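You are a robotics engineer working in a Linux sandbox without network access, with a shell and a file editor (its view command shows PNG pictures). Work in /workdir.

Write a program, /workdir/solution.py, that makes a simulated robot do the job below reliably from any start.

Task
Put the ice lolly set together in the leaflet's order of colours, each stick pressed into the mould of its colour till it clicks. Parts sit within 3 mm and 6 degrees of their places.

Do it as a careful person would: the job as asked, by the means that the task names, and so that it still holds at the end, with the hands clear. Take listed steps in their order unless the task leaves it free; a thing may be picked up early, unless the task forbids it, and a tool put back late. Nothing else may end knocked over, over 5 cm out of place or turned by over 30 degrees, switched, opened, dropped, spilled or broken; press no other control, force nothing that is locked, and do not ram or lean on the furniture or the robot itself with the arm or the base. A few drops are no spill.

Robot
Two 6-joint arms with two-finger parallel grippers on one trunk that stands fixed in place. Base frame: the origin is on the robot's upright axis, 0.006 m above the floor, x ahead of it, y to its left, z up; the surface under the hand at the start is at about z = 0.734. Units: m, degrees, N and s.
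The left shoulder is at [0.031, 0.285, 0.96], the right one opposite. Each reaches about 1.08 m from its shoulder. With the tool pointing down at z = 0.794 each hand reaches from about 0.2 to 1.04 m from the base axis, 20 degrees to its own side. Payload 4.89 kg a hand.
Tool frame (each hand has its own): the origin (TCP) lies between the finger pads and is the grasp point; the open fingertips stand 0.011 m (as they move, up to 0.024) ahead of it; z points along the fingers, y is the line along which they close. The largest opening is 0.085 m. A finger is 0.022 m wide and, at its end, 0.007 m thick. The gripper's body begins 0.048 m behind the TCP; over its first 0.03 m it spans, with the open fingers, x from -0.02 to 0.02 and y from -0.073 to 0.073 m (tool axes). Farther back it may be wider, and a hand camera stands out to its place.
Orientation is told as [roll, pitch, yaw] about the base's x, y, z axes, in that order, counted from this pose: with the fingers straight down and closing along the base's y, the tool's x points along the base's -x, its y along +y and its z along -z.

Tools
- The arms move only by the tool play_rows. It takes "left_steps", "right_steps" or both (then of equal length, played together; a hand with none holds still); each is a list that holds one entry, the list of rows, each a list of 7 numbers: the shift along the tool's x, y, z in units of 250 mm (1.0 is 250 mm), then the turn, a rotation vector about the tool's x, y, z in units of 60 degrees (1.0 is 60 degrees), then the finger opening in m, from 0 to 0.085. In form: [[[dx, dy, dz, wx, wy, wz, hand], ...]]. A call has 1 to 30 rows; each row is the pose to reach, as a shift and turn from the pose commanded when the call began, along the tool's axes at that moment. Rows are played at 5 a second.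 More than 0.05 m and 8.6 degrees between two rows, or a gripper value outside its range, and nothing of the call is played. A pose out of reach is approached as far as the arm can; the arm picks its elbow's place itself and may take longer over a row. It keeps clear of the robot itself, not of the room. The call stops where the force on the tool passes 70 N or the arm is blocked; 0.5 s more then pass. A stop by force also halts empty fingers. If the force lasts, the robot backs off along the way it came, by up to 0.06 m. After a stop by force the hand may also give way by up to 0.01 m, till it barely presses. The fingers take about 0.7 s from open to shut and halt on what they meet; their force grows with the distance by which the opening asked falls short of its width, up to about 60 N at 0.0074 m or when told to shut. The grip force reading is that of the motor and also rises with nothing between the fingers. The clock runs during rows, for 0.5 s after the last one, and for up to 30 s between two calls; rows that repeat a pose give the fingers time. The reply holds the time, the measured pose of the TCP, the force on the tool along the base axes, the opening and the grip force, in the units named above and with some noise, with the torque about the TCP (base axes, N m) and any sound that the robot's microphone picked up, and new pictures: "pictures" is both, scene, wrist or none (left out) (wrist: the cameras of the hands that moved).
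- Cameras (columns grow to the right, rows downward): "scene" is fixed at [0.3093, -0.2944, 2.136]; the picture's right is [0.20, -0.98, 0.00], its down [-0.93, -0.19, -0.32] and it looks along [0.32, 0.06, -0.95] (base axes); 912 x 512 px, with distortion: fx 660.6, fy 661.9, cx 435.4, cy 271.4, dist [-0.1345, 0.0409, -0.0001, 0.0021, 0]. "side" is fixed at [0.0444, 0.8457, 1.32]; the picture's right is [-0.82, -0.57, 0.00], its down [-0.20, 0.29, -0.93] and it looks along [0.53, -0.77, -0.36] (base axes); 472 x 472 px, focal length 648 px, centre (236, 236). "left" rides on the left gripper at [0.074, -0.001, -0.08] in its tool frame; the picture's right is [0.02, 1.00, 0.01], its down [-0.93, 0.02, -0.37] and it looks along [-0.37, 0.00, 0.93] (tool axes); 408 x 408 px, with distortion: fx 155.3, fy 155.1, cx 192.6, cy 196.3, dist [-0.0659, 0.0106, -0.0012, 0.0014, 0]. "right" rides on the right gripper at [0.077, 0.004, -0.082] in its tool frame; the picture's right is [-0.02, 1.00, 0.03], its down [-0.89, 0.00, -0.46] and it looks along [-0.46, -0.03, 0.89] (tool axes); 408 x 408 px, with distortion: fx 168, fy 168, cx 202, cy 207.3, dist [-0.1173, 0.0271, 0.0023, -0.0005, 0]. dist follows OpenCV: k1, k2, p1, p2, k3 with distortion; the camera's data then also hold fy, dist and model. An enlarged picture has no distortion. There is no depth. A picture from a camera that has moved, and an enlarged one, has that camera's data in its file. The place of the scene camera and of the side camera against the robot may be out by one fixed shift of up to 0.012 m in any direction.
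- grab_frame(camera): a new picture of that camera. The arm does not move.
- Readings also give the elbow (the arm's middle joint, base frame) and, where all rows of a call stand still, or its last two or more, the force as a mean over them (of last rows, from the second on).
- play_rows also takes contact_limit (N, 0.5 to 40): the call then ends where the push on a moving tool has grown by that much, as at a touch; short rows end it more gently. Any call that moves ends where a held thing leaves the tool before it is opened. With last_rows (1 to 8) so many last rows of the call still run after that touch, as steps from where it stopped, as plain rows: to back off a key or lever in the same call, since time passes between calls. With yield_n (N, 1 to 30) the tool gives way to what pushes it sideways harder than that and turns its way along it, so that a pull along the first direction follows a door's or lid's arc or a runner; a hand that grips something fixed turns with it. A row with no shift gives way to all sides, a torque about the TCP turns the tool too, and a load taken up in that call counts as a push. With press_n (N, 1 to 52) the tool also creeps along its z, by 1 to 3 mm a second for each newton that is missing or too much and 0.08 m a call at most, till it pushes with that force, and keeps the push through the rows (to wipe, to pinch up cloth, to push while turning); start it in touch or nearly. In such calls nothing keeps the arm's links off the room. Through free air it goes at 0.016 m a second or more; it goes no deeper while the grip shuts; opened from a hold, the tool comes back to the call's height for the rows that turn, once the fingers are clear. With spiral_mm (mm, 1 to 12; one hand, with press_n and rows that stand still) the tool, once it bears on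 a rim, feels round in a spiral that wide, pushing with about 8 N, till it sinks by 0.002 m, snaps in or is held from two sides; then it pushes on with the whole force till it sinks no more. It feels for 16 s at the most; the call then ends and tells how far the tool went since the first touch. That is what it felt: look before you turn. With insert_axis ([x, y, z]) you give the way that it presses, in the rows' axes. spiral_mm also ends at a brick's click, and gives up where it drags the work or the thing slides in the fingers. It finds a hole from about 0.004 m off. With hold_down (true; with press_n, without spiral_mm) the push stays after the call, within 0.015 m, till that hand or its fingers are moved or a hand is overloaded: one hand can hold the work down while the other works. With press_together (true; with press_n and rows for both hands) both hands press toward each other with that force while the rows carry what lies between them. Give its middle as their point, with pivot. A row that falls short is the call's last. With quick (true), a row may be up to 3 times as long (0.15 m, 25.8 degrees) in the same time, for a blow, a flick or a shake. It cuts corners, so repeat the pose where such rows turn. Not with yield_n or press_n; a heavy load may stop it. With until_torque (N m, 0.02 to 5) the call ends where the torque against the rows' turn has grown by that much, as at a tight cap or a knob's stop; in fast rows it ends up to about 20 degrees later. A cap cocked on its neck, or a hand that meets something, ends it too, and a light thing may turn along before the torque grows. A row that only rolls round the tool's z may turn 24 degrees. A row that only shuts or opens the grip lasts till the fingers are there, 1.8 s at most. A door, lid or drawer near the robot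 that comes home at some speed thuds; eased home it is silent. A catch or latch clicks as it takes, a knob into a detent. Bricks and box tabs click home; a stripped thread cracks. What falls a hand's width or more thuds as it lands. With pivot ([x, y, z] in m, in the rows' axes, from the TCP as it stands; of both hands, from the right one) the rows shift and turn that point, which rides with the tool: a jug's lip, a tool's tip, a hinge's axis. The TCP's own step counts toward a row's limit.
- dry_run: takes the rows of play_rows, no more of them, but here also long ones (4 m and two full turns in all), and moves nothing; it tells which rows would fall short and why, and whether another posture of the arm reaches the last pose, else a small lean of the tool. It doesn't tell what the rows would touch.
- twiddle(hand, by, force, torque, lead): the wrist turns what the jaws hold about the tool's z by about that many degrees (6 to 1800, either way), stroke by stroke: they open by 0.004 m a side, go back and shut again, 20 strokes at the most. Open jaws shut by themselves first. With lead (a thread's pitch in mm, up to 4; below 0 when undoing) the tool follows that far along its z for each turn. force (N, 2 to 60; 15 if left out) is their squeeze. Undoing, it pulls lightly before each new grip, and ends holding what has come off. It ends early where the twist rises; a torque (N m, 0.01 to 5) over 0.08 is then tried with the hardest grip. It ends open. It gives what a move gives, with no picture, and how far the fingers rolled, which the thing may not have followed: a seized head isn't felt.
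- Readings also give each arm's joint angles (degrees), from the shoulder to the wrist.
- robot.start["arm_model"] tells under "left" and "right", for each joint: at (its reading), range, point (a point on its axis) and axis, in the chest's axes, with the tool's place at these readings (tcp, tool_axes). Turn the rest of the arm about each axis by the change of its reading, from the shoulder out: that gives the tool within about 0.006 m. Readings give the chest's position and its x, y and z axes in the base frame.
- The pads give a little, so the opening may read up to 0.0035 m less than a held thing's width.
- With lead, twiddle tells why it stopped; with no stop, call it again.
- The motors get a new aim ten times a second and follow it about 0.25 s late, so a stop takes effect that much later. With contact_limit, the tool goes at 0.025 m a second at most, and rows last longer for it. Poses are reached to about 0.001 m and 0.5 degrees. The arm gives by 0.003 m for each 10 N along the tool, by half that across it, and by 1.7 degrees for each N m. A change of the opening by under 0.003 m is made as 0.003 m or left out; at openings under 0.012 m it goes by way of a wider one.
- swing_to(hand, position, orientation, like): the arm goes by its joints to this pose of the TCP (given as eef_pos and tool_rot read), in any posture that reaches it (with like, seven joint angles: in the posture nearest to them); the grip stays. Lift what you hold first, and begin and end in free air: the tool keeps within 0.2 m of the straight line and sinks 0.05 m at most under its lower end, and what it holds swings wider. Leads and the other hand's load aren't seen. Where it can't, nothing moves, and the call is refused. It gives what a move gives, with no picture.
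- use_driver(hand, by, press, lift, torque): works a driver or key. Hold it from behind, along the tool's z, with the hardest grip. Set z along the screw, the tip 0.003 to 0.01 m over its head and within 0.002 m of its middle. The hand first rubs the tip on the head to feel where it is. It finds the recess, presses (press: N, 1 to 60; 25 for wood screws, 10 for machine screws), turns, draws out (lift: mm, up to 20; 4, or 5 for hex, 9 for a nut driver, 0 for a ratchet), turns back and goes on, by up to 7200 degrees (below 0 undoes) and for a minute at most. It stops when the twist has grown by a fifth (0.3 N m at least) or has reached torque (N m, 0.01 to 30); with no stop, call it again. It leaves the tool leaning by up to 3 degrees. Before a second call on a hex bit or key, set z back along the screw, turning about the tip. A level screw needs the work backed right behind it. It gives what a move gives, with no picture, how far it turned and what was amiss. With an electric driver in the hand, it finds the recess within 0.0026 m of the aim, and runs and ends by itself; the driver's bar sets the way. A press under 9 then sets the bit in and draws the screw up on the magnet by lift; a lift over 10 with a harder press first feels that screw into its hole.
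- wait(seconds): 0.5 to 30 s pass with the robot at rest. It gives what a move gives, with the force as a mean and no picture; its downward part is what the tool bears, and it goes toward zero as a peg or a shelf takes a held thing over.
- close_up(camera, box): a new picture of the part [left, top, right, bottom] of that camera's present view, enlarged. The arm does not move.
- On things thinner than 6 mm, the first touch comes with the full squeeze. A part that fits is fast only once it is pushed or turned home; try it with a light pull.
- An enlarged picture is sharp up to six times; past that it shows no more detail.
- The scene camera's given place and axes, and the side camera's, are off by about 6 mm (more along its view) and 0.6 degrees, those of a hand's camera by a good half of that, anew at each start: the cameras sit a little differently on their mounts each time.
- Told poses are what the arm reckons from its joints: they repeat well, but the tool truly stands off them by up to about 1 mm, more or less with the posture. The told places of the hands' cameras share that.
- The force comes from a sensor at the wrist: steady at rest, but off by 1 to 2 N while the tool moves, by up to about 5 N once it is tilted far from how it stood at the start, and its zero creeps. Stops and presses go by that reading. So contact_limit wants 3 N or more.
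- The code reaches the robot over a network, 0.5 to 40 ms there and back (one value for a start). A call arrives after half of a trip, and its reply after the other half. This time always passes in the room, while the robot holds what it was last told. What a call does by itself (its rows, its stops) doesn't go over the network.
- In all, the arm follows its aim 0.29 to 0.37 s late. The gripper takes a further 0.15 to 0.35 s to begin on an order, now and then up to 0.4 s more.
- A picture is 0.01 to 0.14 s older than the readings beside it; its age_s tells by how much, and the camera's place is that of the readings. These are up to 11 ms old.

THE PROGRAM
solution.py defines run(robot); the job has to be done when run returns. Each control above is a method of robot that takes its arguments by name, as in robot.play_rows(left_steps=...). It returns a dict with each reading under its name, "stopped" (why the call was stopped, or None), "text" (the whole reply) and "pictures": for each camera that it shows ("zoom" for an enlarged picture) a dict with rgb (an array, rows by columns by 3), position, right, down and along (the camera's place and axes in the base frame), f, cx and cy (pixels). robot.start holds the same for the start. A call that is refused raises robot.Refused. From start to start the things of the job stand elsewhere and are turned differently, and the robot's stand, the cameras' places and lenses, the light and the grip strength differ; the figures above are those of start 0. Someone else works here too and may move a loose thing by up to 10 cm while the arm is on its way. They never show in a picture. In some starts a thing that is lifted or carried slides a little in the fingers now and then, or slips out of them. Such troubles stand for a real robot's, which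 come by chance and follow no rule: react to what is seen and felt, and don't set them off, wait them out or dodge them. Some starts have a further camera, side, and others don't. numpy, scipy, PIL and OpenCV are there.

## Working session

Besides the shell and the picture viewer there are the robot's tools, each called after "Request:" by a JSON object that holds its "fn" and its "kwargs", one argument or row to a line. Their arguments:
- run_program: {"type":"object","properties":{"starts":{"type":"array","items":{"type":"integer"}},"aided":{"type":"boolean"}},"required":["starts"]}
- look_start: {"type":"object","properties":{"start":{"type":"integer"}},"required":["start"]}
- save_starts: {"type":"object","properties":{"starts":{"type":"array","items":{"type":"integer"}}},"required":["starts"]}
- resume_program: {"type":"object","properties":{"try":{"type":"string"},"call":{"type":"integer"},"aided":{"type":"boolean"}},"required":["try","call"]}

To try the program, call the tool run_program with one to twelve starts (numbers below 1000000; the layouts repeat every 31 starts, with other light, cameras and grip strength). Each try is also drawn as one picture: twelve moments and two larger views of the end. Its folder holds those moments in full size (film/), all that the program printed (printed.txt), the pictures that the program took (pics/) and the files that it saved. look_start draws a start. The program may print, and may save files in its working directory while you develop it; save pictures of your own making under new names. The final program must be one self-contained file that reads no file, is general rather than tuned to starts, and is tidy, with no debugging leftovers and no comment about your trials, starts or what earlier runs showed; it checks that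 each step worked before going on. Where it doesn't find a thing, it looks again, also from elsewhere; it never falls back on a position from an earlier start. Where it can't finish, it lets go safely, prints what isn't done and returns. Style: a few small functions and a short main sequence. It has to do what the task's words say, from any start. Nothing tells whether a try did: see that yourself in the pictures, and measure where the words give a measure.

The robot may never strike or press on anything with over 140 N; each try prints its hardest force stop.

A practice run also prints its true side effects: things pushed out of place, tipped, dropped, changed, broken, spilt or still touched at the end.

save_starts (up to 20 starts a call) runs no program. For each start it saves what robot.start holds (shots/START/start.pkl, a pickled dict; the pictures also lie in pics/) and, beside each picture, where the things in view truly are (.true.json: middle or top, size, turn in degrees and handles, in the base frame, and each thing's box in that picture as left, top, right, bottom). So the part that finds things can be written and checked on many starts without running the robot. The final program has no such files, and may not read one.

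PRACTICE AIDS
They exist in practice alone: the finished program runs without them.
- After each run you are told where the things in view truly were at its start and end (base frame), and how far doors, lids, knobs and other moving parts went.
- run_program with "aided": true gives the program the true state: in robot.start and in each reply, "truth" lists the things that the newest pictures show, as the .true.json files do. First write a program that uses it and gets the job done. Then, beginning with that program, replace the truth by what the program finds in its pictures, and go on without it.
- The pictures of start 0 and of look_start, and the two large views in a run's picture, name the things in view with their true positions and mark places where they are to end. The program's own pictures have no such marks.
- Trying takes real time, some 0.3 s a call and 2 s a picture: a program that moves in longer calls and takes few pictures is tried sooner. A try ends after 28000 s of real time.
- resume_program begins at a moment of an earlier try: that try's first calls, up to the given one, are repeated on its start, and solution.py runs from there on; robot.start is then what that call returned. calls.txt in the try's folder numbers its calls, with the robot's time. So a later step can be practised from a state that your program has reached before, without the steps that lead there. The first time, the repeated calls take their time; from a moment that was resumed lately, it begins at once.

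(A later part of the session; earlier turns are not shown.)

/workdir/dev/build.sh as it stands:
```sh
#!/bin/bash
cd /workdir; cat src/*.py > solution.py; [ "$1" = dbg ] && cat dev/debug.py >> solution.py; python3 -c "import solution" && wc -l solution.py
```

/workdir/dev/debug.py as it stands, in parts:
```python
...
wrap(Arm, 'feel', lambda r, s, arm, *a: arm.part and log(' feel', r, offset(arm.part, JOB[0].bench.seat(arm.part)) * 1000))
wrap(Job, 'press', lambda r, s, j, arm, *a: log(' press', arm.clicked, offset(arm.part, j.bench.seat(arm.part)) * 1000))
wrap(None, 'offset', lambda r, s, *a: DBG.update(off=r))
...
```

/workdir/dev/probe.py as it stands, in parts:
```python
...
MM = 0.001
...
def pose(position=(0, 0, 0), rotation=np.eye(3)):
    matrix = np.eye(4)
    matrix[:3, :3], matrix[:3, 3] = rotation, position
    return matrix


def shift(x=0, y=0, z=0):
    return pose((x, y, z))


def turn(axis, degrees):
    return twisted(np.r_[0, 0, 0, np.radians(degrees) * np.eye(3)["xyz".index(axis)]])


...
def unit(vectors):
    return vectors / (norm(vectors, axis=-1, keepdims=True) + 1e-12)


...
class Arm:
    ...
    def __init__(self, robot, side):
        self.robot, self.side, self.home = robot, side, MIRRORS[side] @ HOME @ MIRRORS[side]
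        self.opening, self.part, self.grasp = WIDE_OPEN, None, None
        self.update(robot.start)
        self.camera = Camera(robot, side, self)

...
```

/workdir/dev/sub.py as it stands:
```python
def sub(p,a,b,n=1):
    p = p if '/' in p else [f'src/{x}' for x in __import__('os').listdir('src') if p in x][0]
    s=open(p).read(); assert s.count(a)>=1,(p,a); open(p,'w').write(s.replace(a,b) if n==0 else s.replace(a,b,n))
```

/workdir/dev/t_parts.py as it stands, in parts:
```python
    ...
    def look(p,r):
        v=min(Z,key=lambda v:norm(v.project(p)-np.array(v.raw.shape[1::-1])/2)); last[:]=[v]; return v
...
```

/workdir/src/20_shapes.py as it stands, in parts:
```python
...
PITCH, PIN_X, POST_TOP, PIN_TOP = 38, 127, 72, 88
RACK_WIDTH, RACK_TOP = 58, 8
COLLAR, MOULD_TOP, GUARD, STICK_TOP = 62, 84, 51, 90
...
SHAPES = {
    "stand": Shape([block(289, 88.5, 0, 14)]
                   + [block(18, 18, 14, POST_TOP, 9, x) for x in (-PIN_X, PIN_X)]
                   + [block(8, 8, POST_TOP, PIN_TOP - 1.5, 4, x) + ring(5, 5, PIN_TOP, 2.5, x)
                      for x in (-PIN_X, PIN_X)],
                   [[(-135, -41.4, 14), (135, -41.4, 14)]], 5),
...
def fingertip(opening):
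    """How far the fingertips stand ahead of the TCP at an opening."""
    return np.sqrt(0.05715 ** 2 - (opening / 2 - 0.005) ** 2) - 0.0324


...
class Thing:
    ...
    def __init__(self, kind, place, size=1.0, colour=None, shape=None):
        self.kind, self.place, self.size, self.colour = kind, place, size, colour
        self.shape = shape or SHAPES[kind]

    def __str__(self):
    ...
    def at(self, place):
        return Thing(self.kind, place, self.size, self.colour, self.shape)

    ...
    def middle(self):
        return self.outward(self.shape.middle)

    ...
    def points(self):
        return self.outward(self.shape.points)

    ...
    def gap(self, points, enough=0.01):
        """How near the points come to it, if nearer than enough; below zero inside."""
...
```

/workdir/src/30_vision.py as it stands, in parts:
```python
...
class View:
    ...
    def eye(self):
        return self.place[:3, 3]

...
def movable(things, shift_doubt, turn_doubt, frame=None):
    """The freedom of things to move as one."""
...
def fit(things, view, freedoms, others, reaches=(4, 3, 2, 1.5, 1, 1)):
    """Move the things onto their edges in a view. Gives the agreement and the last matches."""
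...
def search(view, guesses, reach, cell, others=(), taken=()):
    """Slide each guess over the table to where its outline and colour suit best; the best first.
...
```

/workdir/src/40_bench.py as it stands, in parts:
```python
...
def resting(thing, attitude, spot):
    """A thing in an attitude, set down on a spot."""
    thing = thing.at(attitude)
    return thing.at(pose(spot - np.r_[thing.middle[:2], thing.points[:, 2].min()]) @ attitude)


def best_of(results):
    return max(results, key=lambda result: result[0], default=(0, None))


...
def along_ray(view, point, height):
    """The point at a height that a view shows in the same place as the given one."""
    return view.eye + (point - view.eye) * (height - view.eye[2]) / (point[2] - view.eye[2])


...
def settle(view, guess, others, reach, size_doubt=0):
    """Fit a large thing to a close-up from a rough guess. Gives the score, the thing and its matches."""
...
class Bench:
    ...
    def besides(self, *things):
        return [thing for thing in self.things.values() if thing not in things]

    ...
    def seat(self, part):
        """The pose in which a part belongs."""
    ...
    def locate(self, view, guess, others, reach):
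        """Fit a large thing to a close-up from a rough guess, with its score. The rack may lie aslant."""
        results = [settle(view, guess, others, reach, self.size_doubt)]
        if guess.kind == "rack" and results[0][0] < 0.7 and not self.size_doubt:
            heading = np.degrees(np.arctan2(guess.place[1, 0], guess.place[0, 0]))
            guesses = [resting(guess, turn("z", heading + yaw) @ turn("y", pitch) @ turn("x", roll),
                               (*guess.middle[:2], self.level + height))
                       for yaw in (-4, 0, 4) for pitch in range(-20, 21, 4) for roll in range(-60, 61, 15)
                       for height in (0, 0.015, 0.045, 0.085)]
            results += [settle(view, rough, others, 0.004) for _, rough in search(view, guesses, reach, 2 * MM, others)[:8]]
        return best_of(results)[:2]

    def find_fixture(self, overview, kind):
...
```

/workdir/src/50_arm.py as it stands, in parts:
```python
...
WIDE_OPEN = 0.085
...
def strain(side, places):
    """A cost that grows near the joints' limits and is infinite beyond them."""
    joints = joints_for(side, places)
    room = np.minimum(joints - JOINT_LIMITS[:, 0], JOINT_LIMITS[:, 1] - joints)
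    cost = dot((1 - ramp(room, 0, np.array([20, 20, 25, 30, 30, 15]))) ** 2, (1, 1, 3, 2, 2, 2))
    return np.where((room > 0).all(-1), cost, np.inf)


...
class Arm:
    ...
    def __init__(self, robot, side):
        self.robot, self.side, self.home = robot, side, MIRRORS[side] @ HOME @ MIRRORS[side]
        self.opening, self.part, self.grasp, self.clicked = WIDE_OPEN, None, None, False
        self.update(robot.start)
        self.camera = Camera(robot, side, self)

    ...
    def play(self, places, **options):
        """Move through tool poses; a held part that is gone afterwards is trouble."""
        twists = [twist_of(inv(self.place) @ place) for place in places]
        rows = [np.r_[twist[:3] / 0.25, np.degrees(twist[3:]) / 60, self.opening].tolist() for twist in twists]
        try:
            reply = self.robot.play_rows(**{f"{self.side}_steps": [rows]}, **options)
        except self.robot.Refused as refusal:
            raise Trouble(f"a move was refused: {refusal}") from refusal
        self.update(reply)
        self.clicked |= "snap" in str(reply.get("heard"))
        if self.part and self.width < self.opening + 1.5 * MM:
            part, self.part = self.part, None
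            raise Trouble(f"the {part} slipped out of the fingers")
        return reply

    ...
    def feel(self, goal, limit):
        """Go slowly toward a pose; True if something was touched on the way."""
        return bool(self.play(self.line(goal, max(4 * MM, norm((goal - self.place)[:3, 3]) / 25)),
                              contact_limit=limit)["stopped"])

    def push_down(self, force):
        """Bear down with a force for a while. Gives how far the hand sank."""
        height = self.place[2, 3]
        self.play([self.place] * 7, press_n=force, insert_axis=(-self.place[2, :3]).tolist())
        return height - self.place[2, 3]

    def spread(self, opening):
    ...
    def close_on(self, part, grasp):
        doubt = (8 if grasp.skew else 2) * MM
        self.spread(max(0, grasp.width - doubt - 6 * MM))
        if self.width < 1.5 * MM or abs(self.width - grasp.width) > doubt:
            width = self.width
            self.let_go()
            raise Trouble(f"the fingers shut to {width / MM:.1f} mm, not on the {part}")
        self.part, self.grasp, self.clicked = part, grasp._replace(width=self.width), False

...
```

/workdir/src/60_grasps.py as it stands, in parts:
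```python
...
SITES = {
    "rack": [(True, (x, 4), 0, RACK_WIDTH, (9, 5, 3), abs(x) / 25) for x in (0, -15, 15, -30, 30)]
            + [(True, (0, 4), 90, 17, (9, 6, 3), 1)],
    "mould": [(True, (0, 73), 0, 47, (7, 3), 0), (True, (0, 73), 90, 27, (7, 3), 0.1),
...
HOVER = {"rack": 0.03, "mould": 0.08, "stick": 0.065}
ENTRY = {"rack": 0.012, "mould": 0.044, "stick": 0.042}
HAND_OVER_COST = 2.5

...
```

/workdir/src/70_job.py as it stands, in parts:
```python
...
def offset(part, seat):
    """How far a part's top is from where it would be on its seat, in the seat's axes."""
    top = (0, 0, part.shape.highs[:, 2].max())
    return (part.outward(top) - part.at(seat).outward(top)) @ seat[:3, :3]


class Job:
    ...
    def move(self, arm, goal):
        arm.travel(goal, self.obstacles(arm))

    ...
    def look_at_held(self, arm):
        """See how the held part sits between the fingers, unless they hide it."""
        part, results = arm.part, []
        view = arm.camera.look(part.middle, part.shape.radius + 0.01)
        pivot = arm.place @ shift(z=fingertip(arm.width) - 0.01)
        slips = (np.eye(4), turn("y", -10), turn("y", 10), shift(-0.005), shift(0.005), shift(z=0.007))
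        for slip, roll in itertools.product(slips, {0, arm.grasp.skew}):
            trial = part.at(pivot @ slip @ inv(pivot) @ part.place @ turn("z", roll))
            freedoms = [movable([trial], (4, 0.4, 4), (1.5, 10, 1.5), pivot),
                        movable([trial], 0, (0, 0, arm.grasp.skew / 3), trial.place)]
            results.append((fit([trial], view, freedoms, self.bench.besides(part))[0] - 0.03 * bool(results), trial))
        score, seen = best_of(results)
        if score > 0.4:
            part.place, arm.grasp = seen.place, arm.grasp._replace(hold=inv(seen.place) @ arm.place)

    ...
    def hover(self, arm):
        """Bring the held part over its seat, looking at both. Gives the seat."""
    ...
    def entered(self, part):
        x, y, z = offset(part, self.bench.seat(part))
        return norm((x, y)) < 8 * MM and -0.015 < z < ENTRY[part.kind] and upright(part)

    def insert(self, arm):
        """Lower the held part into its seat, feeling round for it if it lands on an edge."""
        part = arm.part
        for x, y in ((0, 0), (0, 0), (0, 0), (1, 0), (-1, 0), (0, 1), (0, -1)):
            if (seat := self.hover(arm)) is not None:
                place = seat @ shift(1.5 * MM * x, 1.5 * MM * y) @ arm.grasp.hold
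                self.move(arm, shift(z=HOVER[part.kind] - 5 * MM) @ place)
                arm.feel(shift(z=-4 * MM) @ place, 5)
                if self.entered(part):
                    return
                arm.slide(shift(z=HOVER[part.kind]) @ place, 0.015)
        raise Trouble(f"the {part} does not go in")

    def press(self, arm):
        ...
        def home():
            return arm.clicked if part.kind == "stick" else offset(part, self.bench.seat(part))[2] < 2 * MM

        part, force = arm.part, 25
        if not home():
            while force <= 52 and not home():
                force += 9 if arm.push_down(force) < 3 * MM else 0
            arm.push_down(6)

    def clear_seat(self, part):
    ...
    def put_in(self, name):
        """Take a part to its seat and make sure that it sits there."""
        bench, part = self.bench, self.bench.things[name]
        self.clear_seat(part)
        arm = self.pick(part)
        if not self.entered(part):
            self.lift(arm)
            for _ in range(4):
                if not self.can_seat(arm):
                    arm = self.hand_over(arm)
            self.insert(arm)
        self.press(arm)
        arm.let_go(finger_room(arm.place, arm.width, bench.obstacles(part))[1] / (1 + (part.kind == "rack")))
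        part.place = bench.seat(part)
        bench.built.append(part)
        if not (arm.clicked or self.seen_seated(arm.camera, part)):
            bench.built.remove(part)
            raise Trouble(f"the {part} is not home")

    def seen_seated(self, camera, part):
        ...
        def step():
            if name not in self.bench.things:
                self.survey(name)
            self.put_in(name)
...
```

View /workdir/runs/022_start19/pics/000_scene.png

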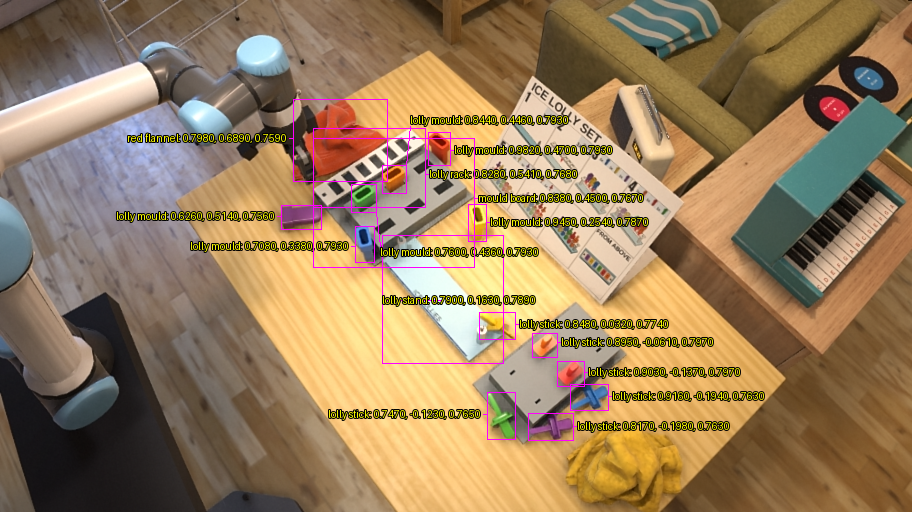

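```bash
cd /workdir && export OMP_NUM_THREADS=1 && python3 - <<'E'
import sys; sys.path.insert(0,'dev')
from sub import sub
# F/D: recognise
sub('40_', '''        """The best fit of a part near a spot, on the table or on what stands there, with its score."""
        tops = [(thing, thing.points[:, 2].max()) for thing in others]
        levels = [top for thing, top in tops if thing.gap(along_ray(view, spot, top)[None]) < 3 * MM]
        guesses = []
''', '''        """The best fit of a part near a spot, on the table or on what stands there, with its score."""
        tops = [(thing, thing.points[:, 2].max()) for thing in others]
        levels = [top for thing, top in tops if thing.gap(along_ray(view, spot, top)[None]) < 3 * MM]
        guesses = [part for part in self.lodged(sought) if norm(along_ray(view, spot, part.middle[2]) - part.middle) < 0.04]
''')
sub('40_', '''            guesses += search(view, turned, 0.05, 1.5 * MM, others)[:10]
        results = []
        for _, part in sorted(guesses, key=lambda guess: -guess[0])[:10]:
''', '''            ranked = [part for _, part in search(view, turned, 0.05, 1.5 * MM, others)]
            guesses += ranked[:7] + [*filter(upright, ranked[7:])][:2]
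        results = []
        for part in guesses:
''')
sub('40_', '''    def recognise(''', '''    def lodged(self, part):
        """A part as it would sit had it dropped into any of the six seats, all or part of the way."""
        height = POST_TOP + RACK_TOP - COLLAR + (MOULD_TOP - GUARD) * (part.kind == "stick")
        return [part.at(self.things["stand"].place @ pose(np.array([x, 0, height + up]) * MM * self.size))
                for x in SLOTS for up in (2, 10, 25) if self.built]

    def recognise(''')
E
time python3 dev/t_parts.py 021/19+ 2>&1 | cut -c1-200 | grep -v None; python3 dev/t_parts.py 019/5 019/6 019/1 021/18 021/26 021/22
```

```text
   [0.72 0.36] blue mould 3 0.86 (array([709., 338., 792.]), 1, np.float32(0.0))
   [0.72 0.36] blue stick 7 0.38 (array([711., 344., 794.]), 1, np.float32(0.0))
   [0.61 0.51] purple mould 3 0.89 (array([627., 510., 759.]), 85, np.float32(0.0))
   [ 0.92 -0.2 ] blue stick 7 0.91 (array([ 915., -193.,  764.]), 107, np.float32(0.0))
   [ 0.82 -0.2 ] purple mould 3 0.38 (array([ 824., -200.,  791.]), 1, np.float32(0.3))
   [ 0.82 -0.2 ] purple stick 7 0.85 (array([ 816., -197.,  765.]), 107, np.float32(0.1))
   [0.86 0.48] orange mould 3 0.83 (array([844., 445., 793.]), 1, np.float32(0.2))
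   [1.   0.52] red mould 3 0.87 (array([982., 469., 792.]), 1, np.float32(0.3))
   [1.   0.52] red stick 7 0.36 (array([1006.,  510.,  774.]), 102, np.float32(0.4))
   [0.77 0.47] green mould 3 0.83 (array([761., 435., 793.]), 1, np.float32(0.2))
   [0.77 0.47] green stick 7 0.42 (array([765., 446., 819.]), 107, np.float32(0.2))
   [ 0.74 -0.14] green stick 7 0.67 (array([ 744., -125.,  774.]), 100, np.float32(0.0))
   [0.85 0.04] yellow stick 7 0.9 (array([848.,  33., 772.]), 54, np.float32(0.1))
   [0.94 0.25] yellow mould 3 0.86 (array([943., 251., 792.]), 0, np.float32(0.0))
   [0.94 0.25] yellow stick 7 0.46 (array([947., 257., 794.]), 2, np.float32(0.1))
   [ 0.9  -0.06] orange mould 3 0.53 (array([884., -69., 790.]), 2, np.float32(0.1))
   [ 0.9  -0.06] orange stick 7 0.9 (array([895., -61., 796.]), 1, np.float32(0.1))
   [ 0.75 -0.1 ] green mould 3 0.36 (array([ 747., -117.,  791.]), 4, np.float32(0.0))
   [ 0.91 -0.13] red mould 3 0.44 (array([ 892., -140.,  790.]), 0, np.float32(0.1))
   [ 0.91 -0.13] red stick 7 0.87 (array([ 903., -136.,  796.]), 1, np.float32(0.1))
   [ 0.88 -0.19] blue mould 3 0.47 (array([ 892., -196.,  803.]), 72, np.float32(1.1))
   [ 0.88 -0.19] blue mould 25 0.36 (array([ 912., -193.,  788.]), 49, np.float32(0.1))
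   [0.66 0.6 ] orange mould 3 0.44 (array([704., 607., 770.]), 78, np.float32(0.4))
   [0.66 0.6 ] orange stick 7 0.36 (array([680., 579., 794.]), 0, np.float32(0.2))
   [0.66 0.6 ] orange mould 25 0.55 (array([695., 581., 796.]), 132, np.float32(0.4))
   [0.66 0.6 ] orange stick 25 0.4 (array([683., 592., 786.]), 145, np.float32(0.4))
   [0.86 0.  ] yellow stick 7 0.42 (array([844.,  46., 774.]), 120, np.float32(0.2))
   [0.86 0.  ] yellow mould 25 0.4 (array([843.,  47., 790.]), 21, np.float32(0.1))
   [0.86 0.  ] yellow stick 25 0.42 (array([844.,  46., 774.]), 120, np.float32(0.2))
   [0.84 0.58] orange mould 3 0.46 (array([859., 537., 760.]), 83, np.float32(1.5))
   extra orange mould 0.55 [0.7  0.58 0.8 ]
021 19 [] 46
019 5 [] 20
019 6 [] 11
019 1 [] 12
021 18 [] 10
021 26 [] 10
021 22 [] 11
real	0m48.482s
user	0m47.865s
sys	0m0.325s
```

```bash
cd /workdir && dev/tr 021 | sed -n '/start18/,/start19/p'; grep -n "" runs/021_start18/log.txt | grep -n -B12 -A25 "slipped" | sed -n 1,10p | cut -c1-170 >/dev/null; dev/lg 021 18 0 2000 150 | grep -n "slipped"
```

```text
== 021_start18
  yellow mould: the yellow mould slipped out of the fingers #78
  yellow mould: no hand can get at the yellow mould #98
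  yellow mould: the yellow mould is not where it was #121 #144 #167
  yellow mould: no hand can get at the yellow mould #188
== 021_start19
29:[98 #78] !! yellow mould: the yellow mould slipped out of the fingers
```

```bash
cd /workdir && export OMP_NUM_THREADS=1 && python3 - <<'E'
import sys; sys.path.insert(0,'dev')
from sub import sub
sub('40_', "guesses += ranked[:7] + [*filter(upright, ranked[7:])][:2]", "guesses += ranked[:10] + [*filter(upright, ranked[10:])][:2]")
# E: rack
sub('40_', '''        results = [settle(view, guess, others, reach, self.size_doubt)]
        if guess.kind == "rack" and results[0][0] < 0.7 and not self.size_doubt:
            heading = np.degrees(np.arctan2(guess.place[1, 0], guess.place[0, 0]))
            guesses = [resting(guess, turn("z", heading + yaw) @ turn("y", pitch) @ turn("x", roll),
                               (*guess.middle[:2], self.level + height))
                       for yaw in (-4, 0, 4) for pitch in range(-20, 21, 4) for roll in range(-60, 61, 15)
                       for height in (0, 0.015, 0.045, 0.085)]
            results += [settle(view, rough, others, 0.004) for _, rough in search(view, guesses, reach, 2 * MM, others)[:8]]
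        return best_of(results)[:2]
''', '''        def laid(height, yaw=0, pitch=0, roll=0):
            heading = np.degrees(np.arctan2(guess.place[1, 0], guess.place[0, 0]))
            spot = along_ray(view, guess.middle, self.level + height)
            return resting(guess, turn("z", heading + yaw) @ turn("y", pitch) @ turn("x", roll), spot)

        results = [settle(view, guess, others, reach, self.size_doubt)]
        if guess.kind == "rack" and not self.size_doubt:
            results.append(settle(view, laid(0), others, reach))
            if best_of(results)[0] < 0.7:
                aslant = itertools.product((0, 0.015, 0.045, 0.085), (-4, 0, 4), range(-20, 21, 4), range(-60, 61, 15))
                guesses = [rack for rack in itertools.starmap(laid, aslant)
                           if rack.place[:3, 2] @ unit(view.eye - rack.middle) > 0.6]
                results += [settle(view, rough, others, 0.004)
                            for _, rough in search(view, guesses, reach, 2 * MM, others)[:8]]
        return best_of(results)[:2]
''')
sub('60_', "RACK_WIDTH, (9, 5, 3), abs(x) / 25)", "RACK_WIDTH, (9, 5, 3, 1.5, 0), abs(x) / 25)")
sub('60_', "(True, (0, 4), 90, 17, (9, 6, 3), 1)", "(True, (0, 4), 90, 17, (9, 6, 3, 1.5, 0), 1)")
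# A: wiggle
sub('50_', '''    def push_down(self, force):
        """Bear down with a force for a while. Gives how far the hand sank."""
        height = self.place[2, 3]
        self.play([self.place] * 7, press_n=force, insert_axis=(-self.place[2, :3]).tolist())
        return height - self.place[2, 3]
''', '''    def push_down(self, force, radius=0):
        """Bear down with a force, circling twice at a radius (mm) if given. Gives how far the hand sank."""
        height, shares = self.place[2, 3], np.linspace(0, 1, 25 if radius else 8)[1:]
        steps = radius * MM * np.minimum(1, 5 * np.minimum(shares, 1 - shares)) * np.exp(4j * np.pi * shares)
        self.play([shift(step.real, step.imag) @ self.place for step in steps],
                  press_n=force, insert_axis=(-self.place[2, :3]).tolist())
        return height - self.place[2, 3]
''')
sub('50_', '''self.opening, self.part, self.grasp, self.clicked = WIDE_OPEN, None, None, False''', '''self.opening, self.part, self.grasp = WIDE_OPEN, None, None''')
sub('50_', '''        self.clicked |= "snap" in str(reply.get("heard"))
        if self.part and self.width''', '''        if self.part and "snap" in str(reply.get("heard")):
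            self.part.clicked = True
        if self.part and self.width''')
sub('50_', '''self.part, self.grasp, self.clicked = part, grasp._replace(width=self.width), False''', '''self.part, self.grasp = part, grasp._replace(width=self.width)''')
sub('20_', '''        self.shape = shape or SHAPES[kind]
''', '''        self.shape, self.clicked = shape or SHAPES[kind], False
''')
sub('60_', '''ENTRY = {"rack": 0.012, "mould": 0.044, "stick": 0.042}
''', '''ENTRY = {"rack": 0.004, "mould": 0.044, "stick": 0.042}
# The forces (N) and circling radii (mm) with which a part is pressed, in turn, till it is home.
PUSHES = {"rack": [(8, 0), (12, 2.5)], "mould": [(8, 0), (15, 2.5), (25, 0)],
          "stick": [(25, 0), (34, 0), (30, 2), (43, 0), (52, 0), (40, 3.5), (52, 0)]}
''')
sub('70_', '''        for x, y in ((0, 0), (0, 0), (0, 0), (1, 0), (-1, 0), (0, 1), (0, -1)):
            if (seat := self.hover(arm)) is not None:
                place = seat @ shift(1.5 * MM * x, 1.5 * MM * y) @ arm.grasp.hold
                self.move(arm, shift(z=HOVER[part.kind] - 5 * MM) @ place)
                arm.feel(shift(z=-4 * MM) @ place, 5)
                if self.entered(part):
''', '''        for _ in range(4):
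            if (seat := self.hover(arm)) is not None:
                place = seat @ arm.grasp.hold
                self.move(arm, shift(z=HOVER[part.kind] - 5 * MM) @ place)
                arm.feel(shift(z=-4 * MM) @ place, 5)
                for radius in (2.5, 4):
                    if not self.entered(part):
                        arm.push_down(4, radius)
                if self.entered(part):
''')
sub('70_', '''            return arm.clicked if part.kind == "stick" else offset(part, self.bench.seat(part))[2] < 2 * MM

        part, force = arm.part, 25
        if not home():
            while force <= 52 and not home():
                force += 9 if arm.push_down(force) < 3 * MM else 0
            arm.push_down(6)
''', '''            return part.clicked if part.kind == "stick" else offset(part, self.bench.seat(part))[2] < 2 * MM

        part = arm.part
        if not home():
            for force, radius in PUSHES[part.kind]:
                while not home() and arm.push_down(force, radius) > 3 * MM:
                    radius = 0
            arm.push_down(6)
''')
sub('70_', '''        if not (arm.clicked or self.seen_seated(arm.camera, part)):''', '''        if not (part.clicked if part.kind == "stick" else self.seen_seated(arm.camera, part)):''')
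sub('dev/debug.py', "arm.clicked", "arm.part.clicked")
# C: look_at_held
sub('70_', '''        part, results = arm.part, []
        view = arm.camera.look(part.middle, part.shape.radius + 0.01)
        pivot = arm.place @ shift(z=fingertip(arm.width) - 0.01)
        slips = (np.eye(4), turn("y", -10), turn("y", 10), shift(-0.005), shift(0.005), shift(z=0.007))
        for slip, roll in itertools.product(slips, {0, arm.grasp.skew}):
            trial = part.at(pivot @ slip @ inv(pivot) @ part.place @ turn("z", roll))
            freedoms = [movable([trial], (4, 0.4, 4), (1.5, 10, 1.5), pivot),
                        movable([trial], 0, (0, 0, arm.grasp.skew / 3), trial.place)]
            results.append((fit([trial], view, freedoms, self.bench.besides(part))[0] - 0.03 * bool(results), trial))
        score, seen = best_of(results)
''', '''        def trial(slip, roll, doubt):
            seen = part.at(slip @ part.place @ turn("z", roll))
            freedoms = [movable([seen], (doubt, 0.4, doubt), (1.5, 2.5 * doubt, 1.5), pivot),
                        movable([seen], 0, (0, 0, arm.grasp.skew / 3), seen.place)]
            return fit([seen], view, freedoms, self.bench.besides(part))[0], seen

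        part, rolls = arm.part, {0, arm.grasp.skew}
        view = arm.camera.look(part.middle, part.shape.radius + 0.01)
        pivot = arm.place @ shift(z=fingertip(arm.width) - 0.01)
        score, seen = best_of(trial(np.eye(4), roll, 0.6) for roll in rolls)
        if score < 0.75:
            slides = [shift(z=-sag) for sag in (0, 0.005, 0.01)] + [pose(x * pivot[:3, 0]) for x in (-0.005, 0.005)]
            slipped = best_of(trial(slide @ pivot @ turn("y", angle) @ inv(pivot), roll, 2)
                              for slide in slides for angle in range(-30, 31, 10) for roll in rolls)
            score, seen = best_of([(score, seen), (slipped[0] - 0.1, slipped[1])])
''')
E
dev/build.sh dbg
```

```text
1713 solution.py
```

```bash
cd /workdir && export OMP_NUM_THREADS=1 && python3 - <<'E'
import sys; sys.path.insert(0,'dev')
from sub import sub
sub('70_', '''        self.move(arm, min(lookouts, key=lambda place: norm((place - arm.home)[:3, 3])))
''', '''        self.move(arm, min(lookouts, key=lambda place: norm((place @ arm.camera.mount - choice[1])[:3, 3])
                           + 0.01 * strain(arm.side, place) + 0.05 * norm((place - arm.home)[:3, 3])))
''')
sub('40_', '''        if score > 0.45:
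            thing.place = found.place
''', '''        if score > 0.45:
            height = found.middle[2] + max(0, self.level - found.points[:, 2].min())
            thing.place = pose(along_ray(view, found.middle, height) - found.middle) @ found.place
''')
E
dev/build.sh dbg
```

```text
1715 solution.py
```

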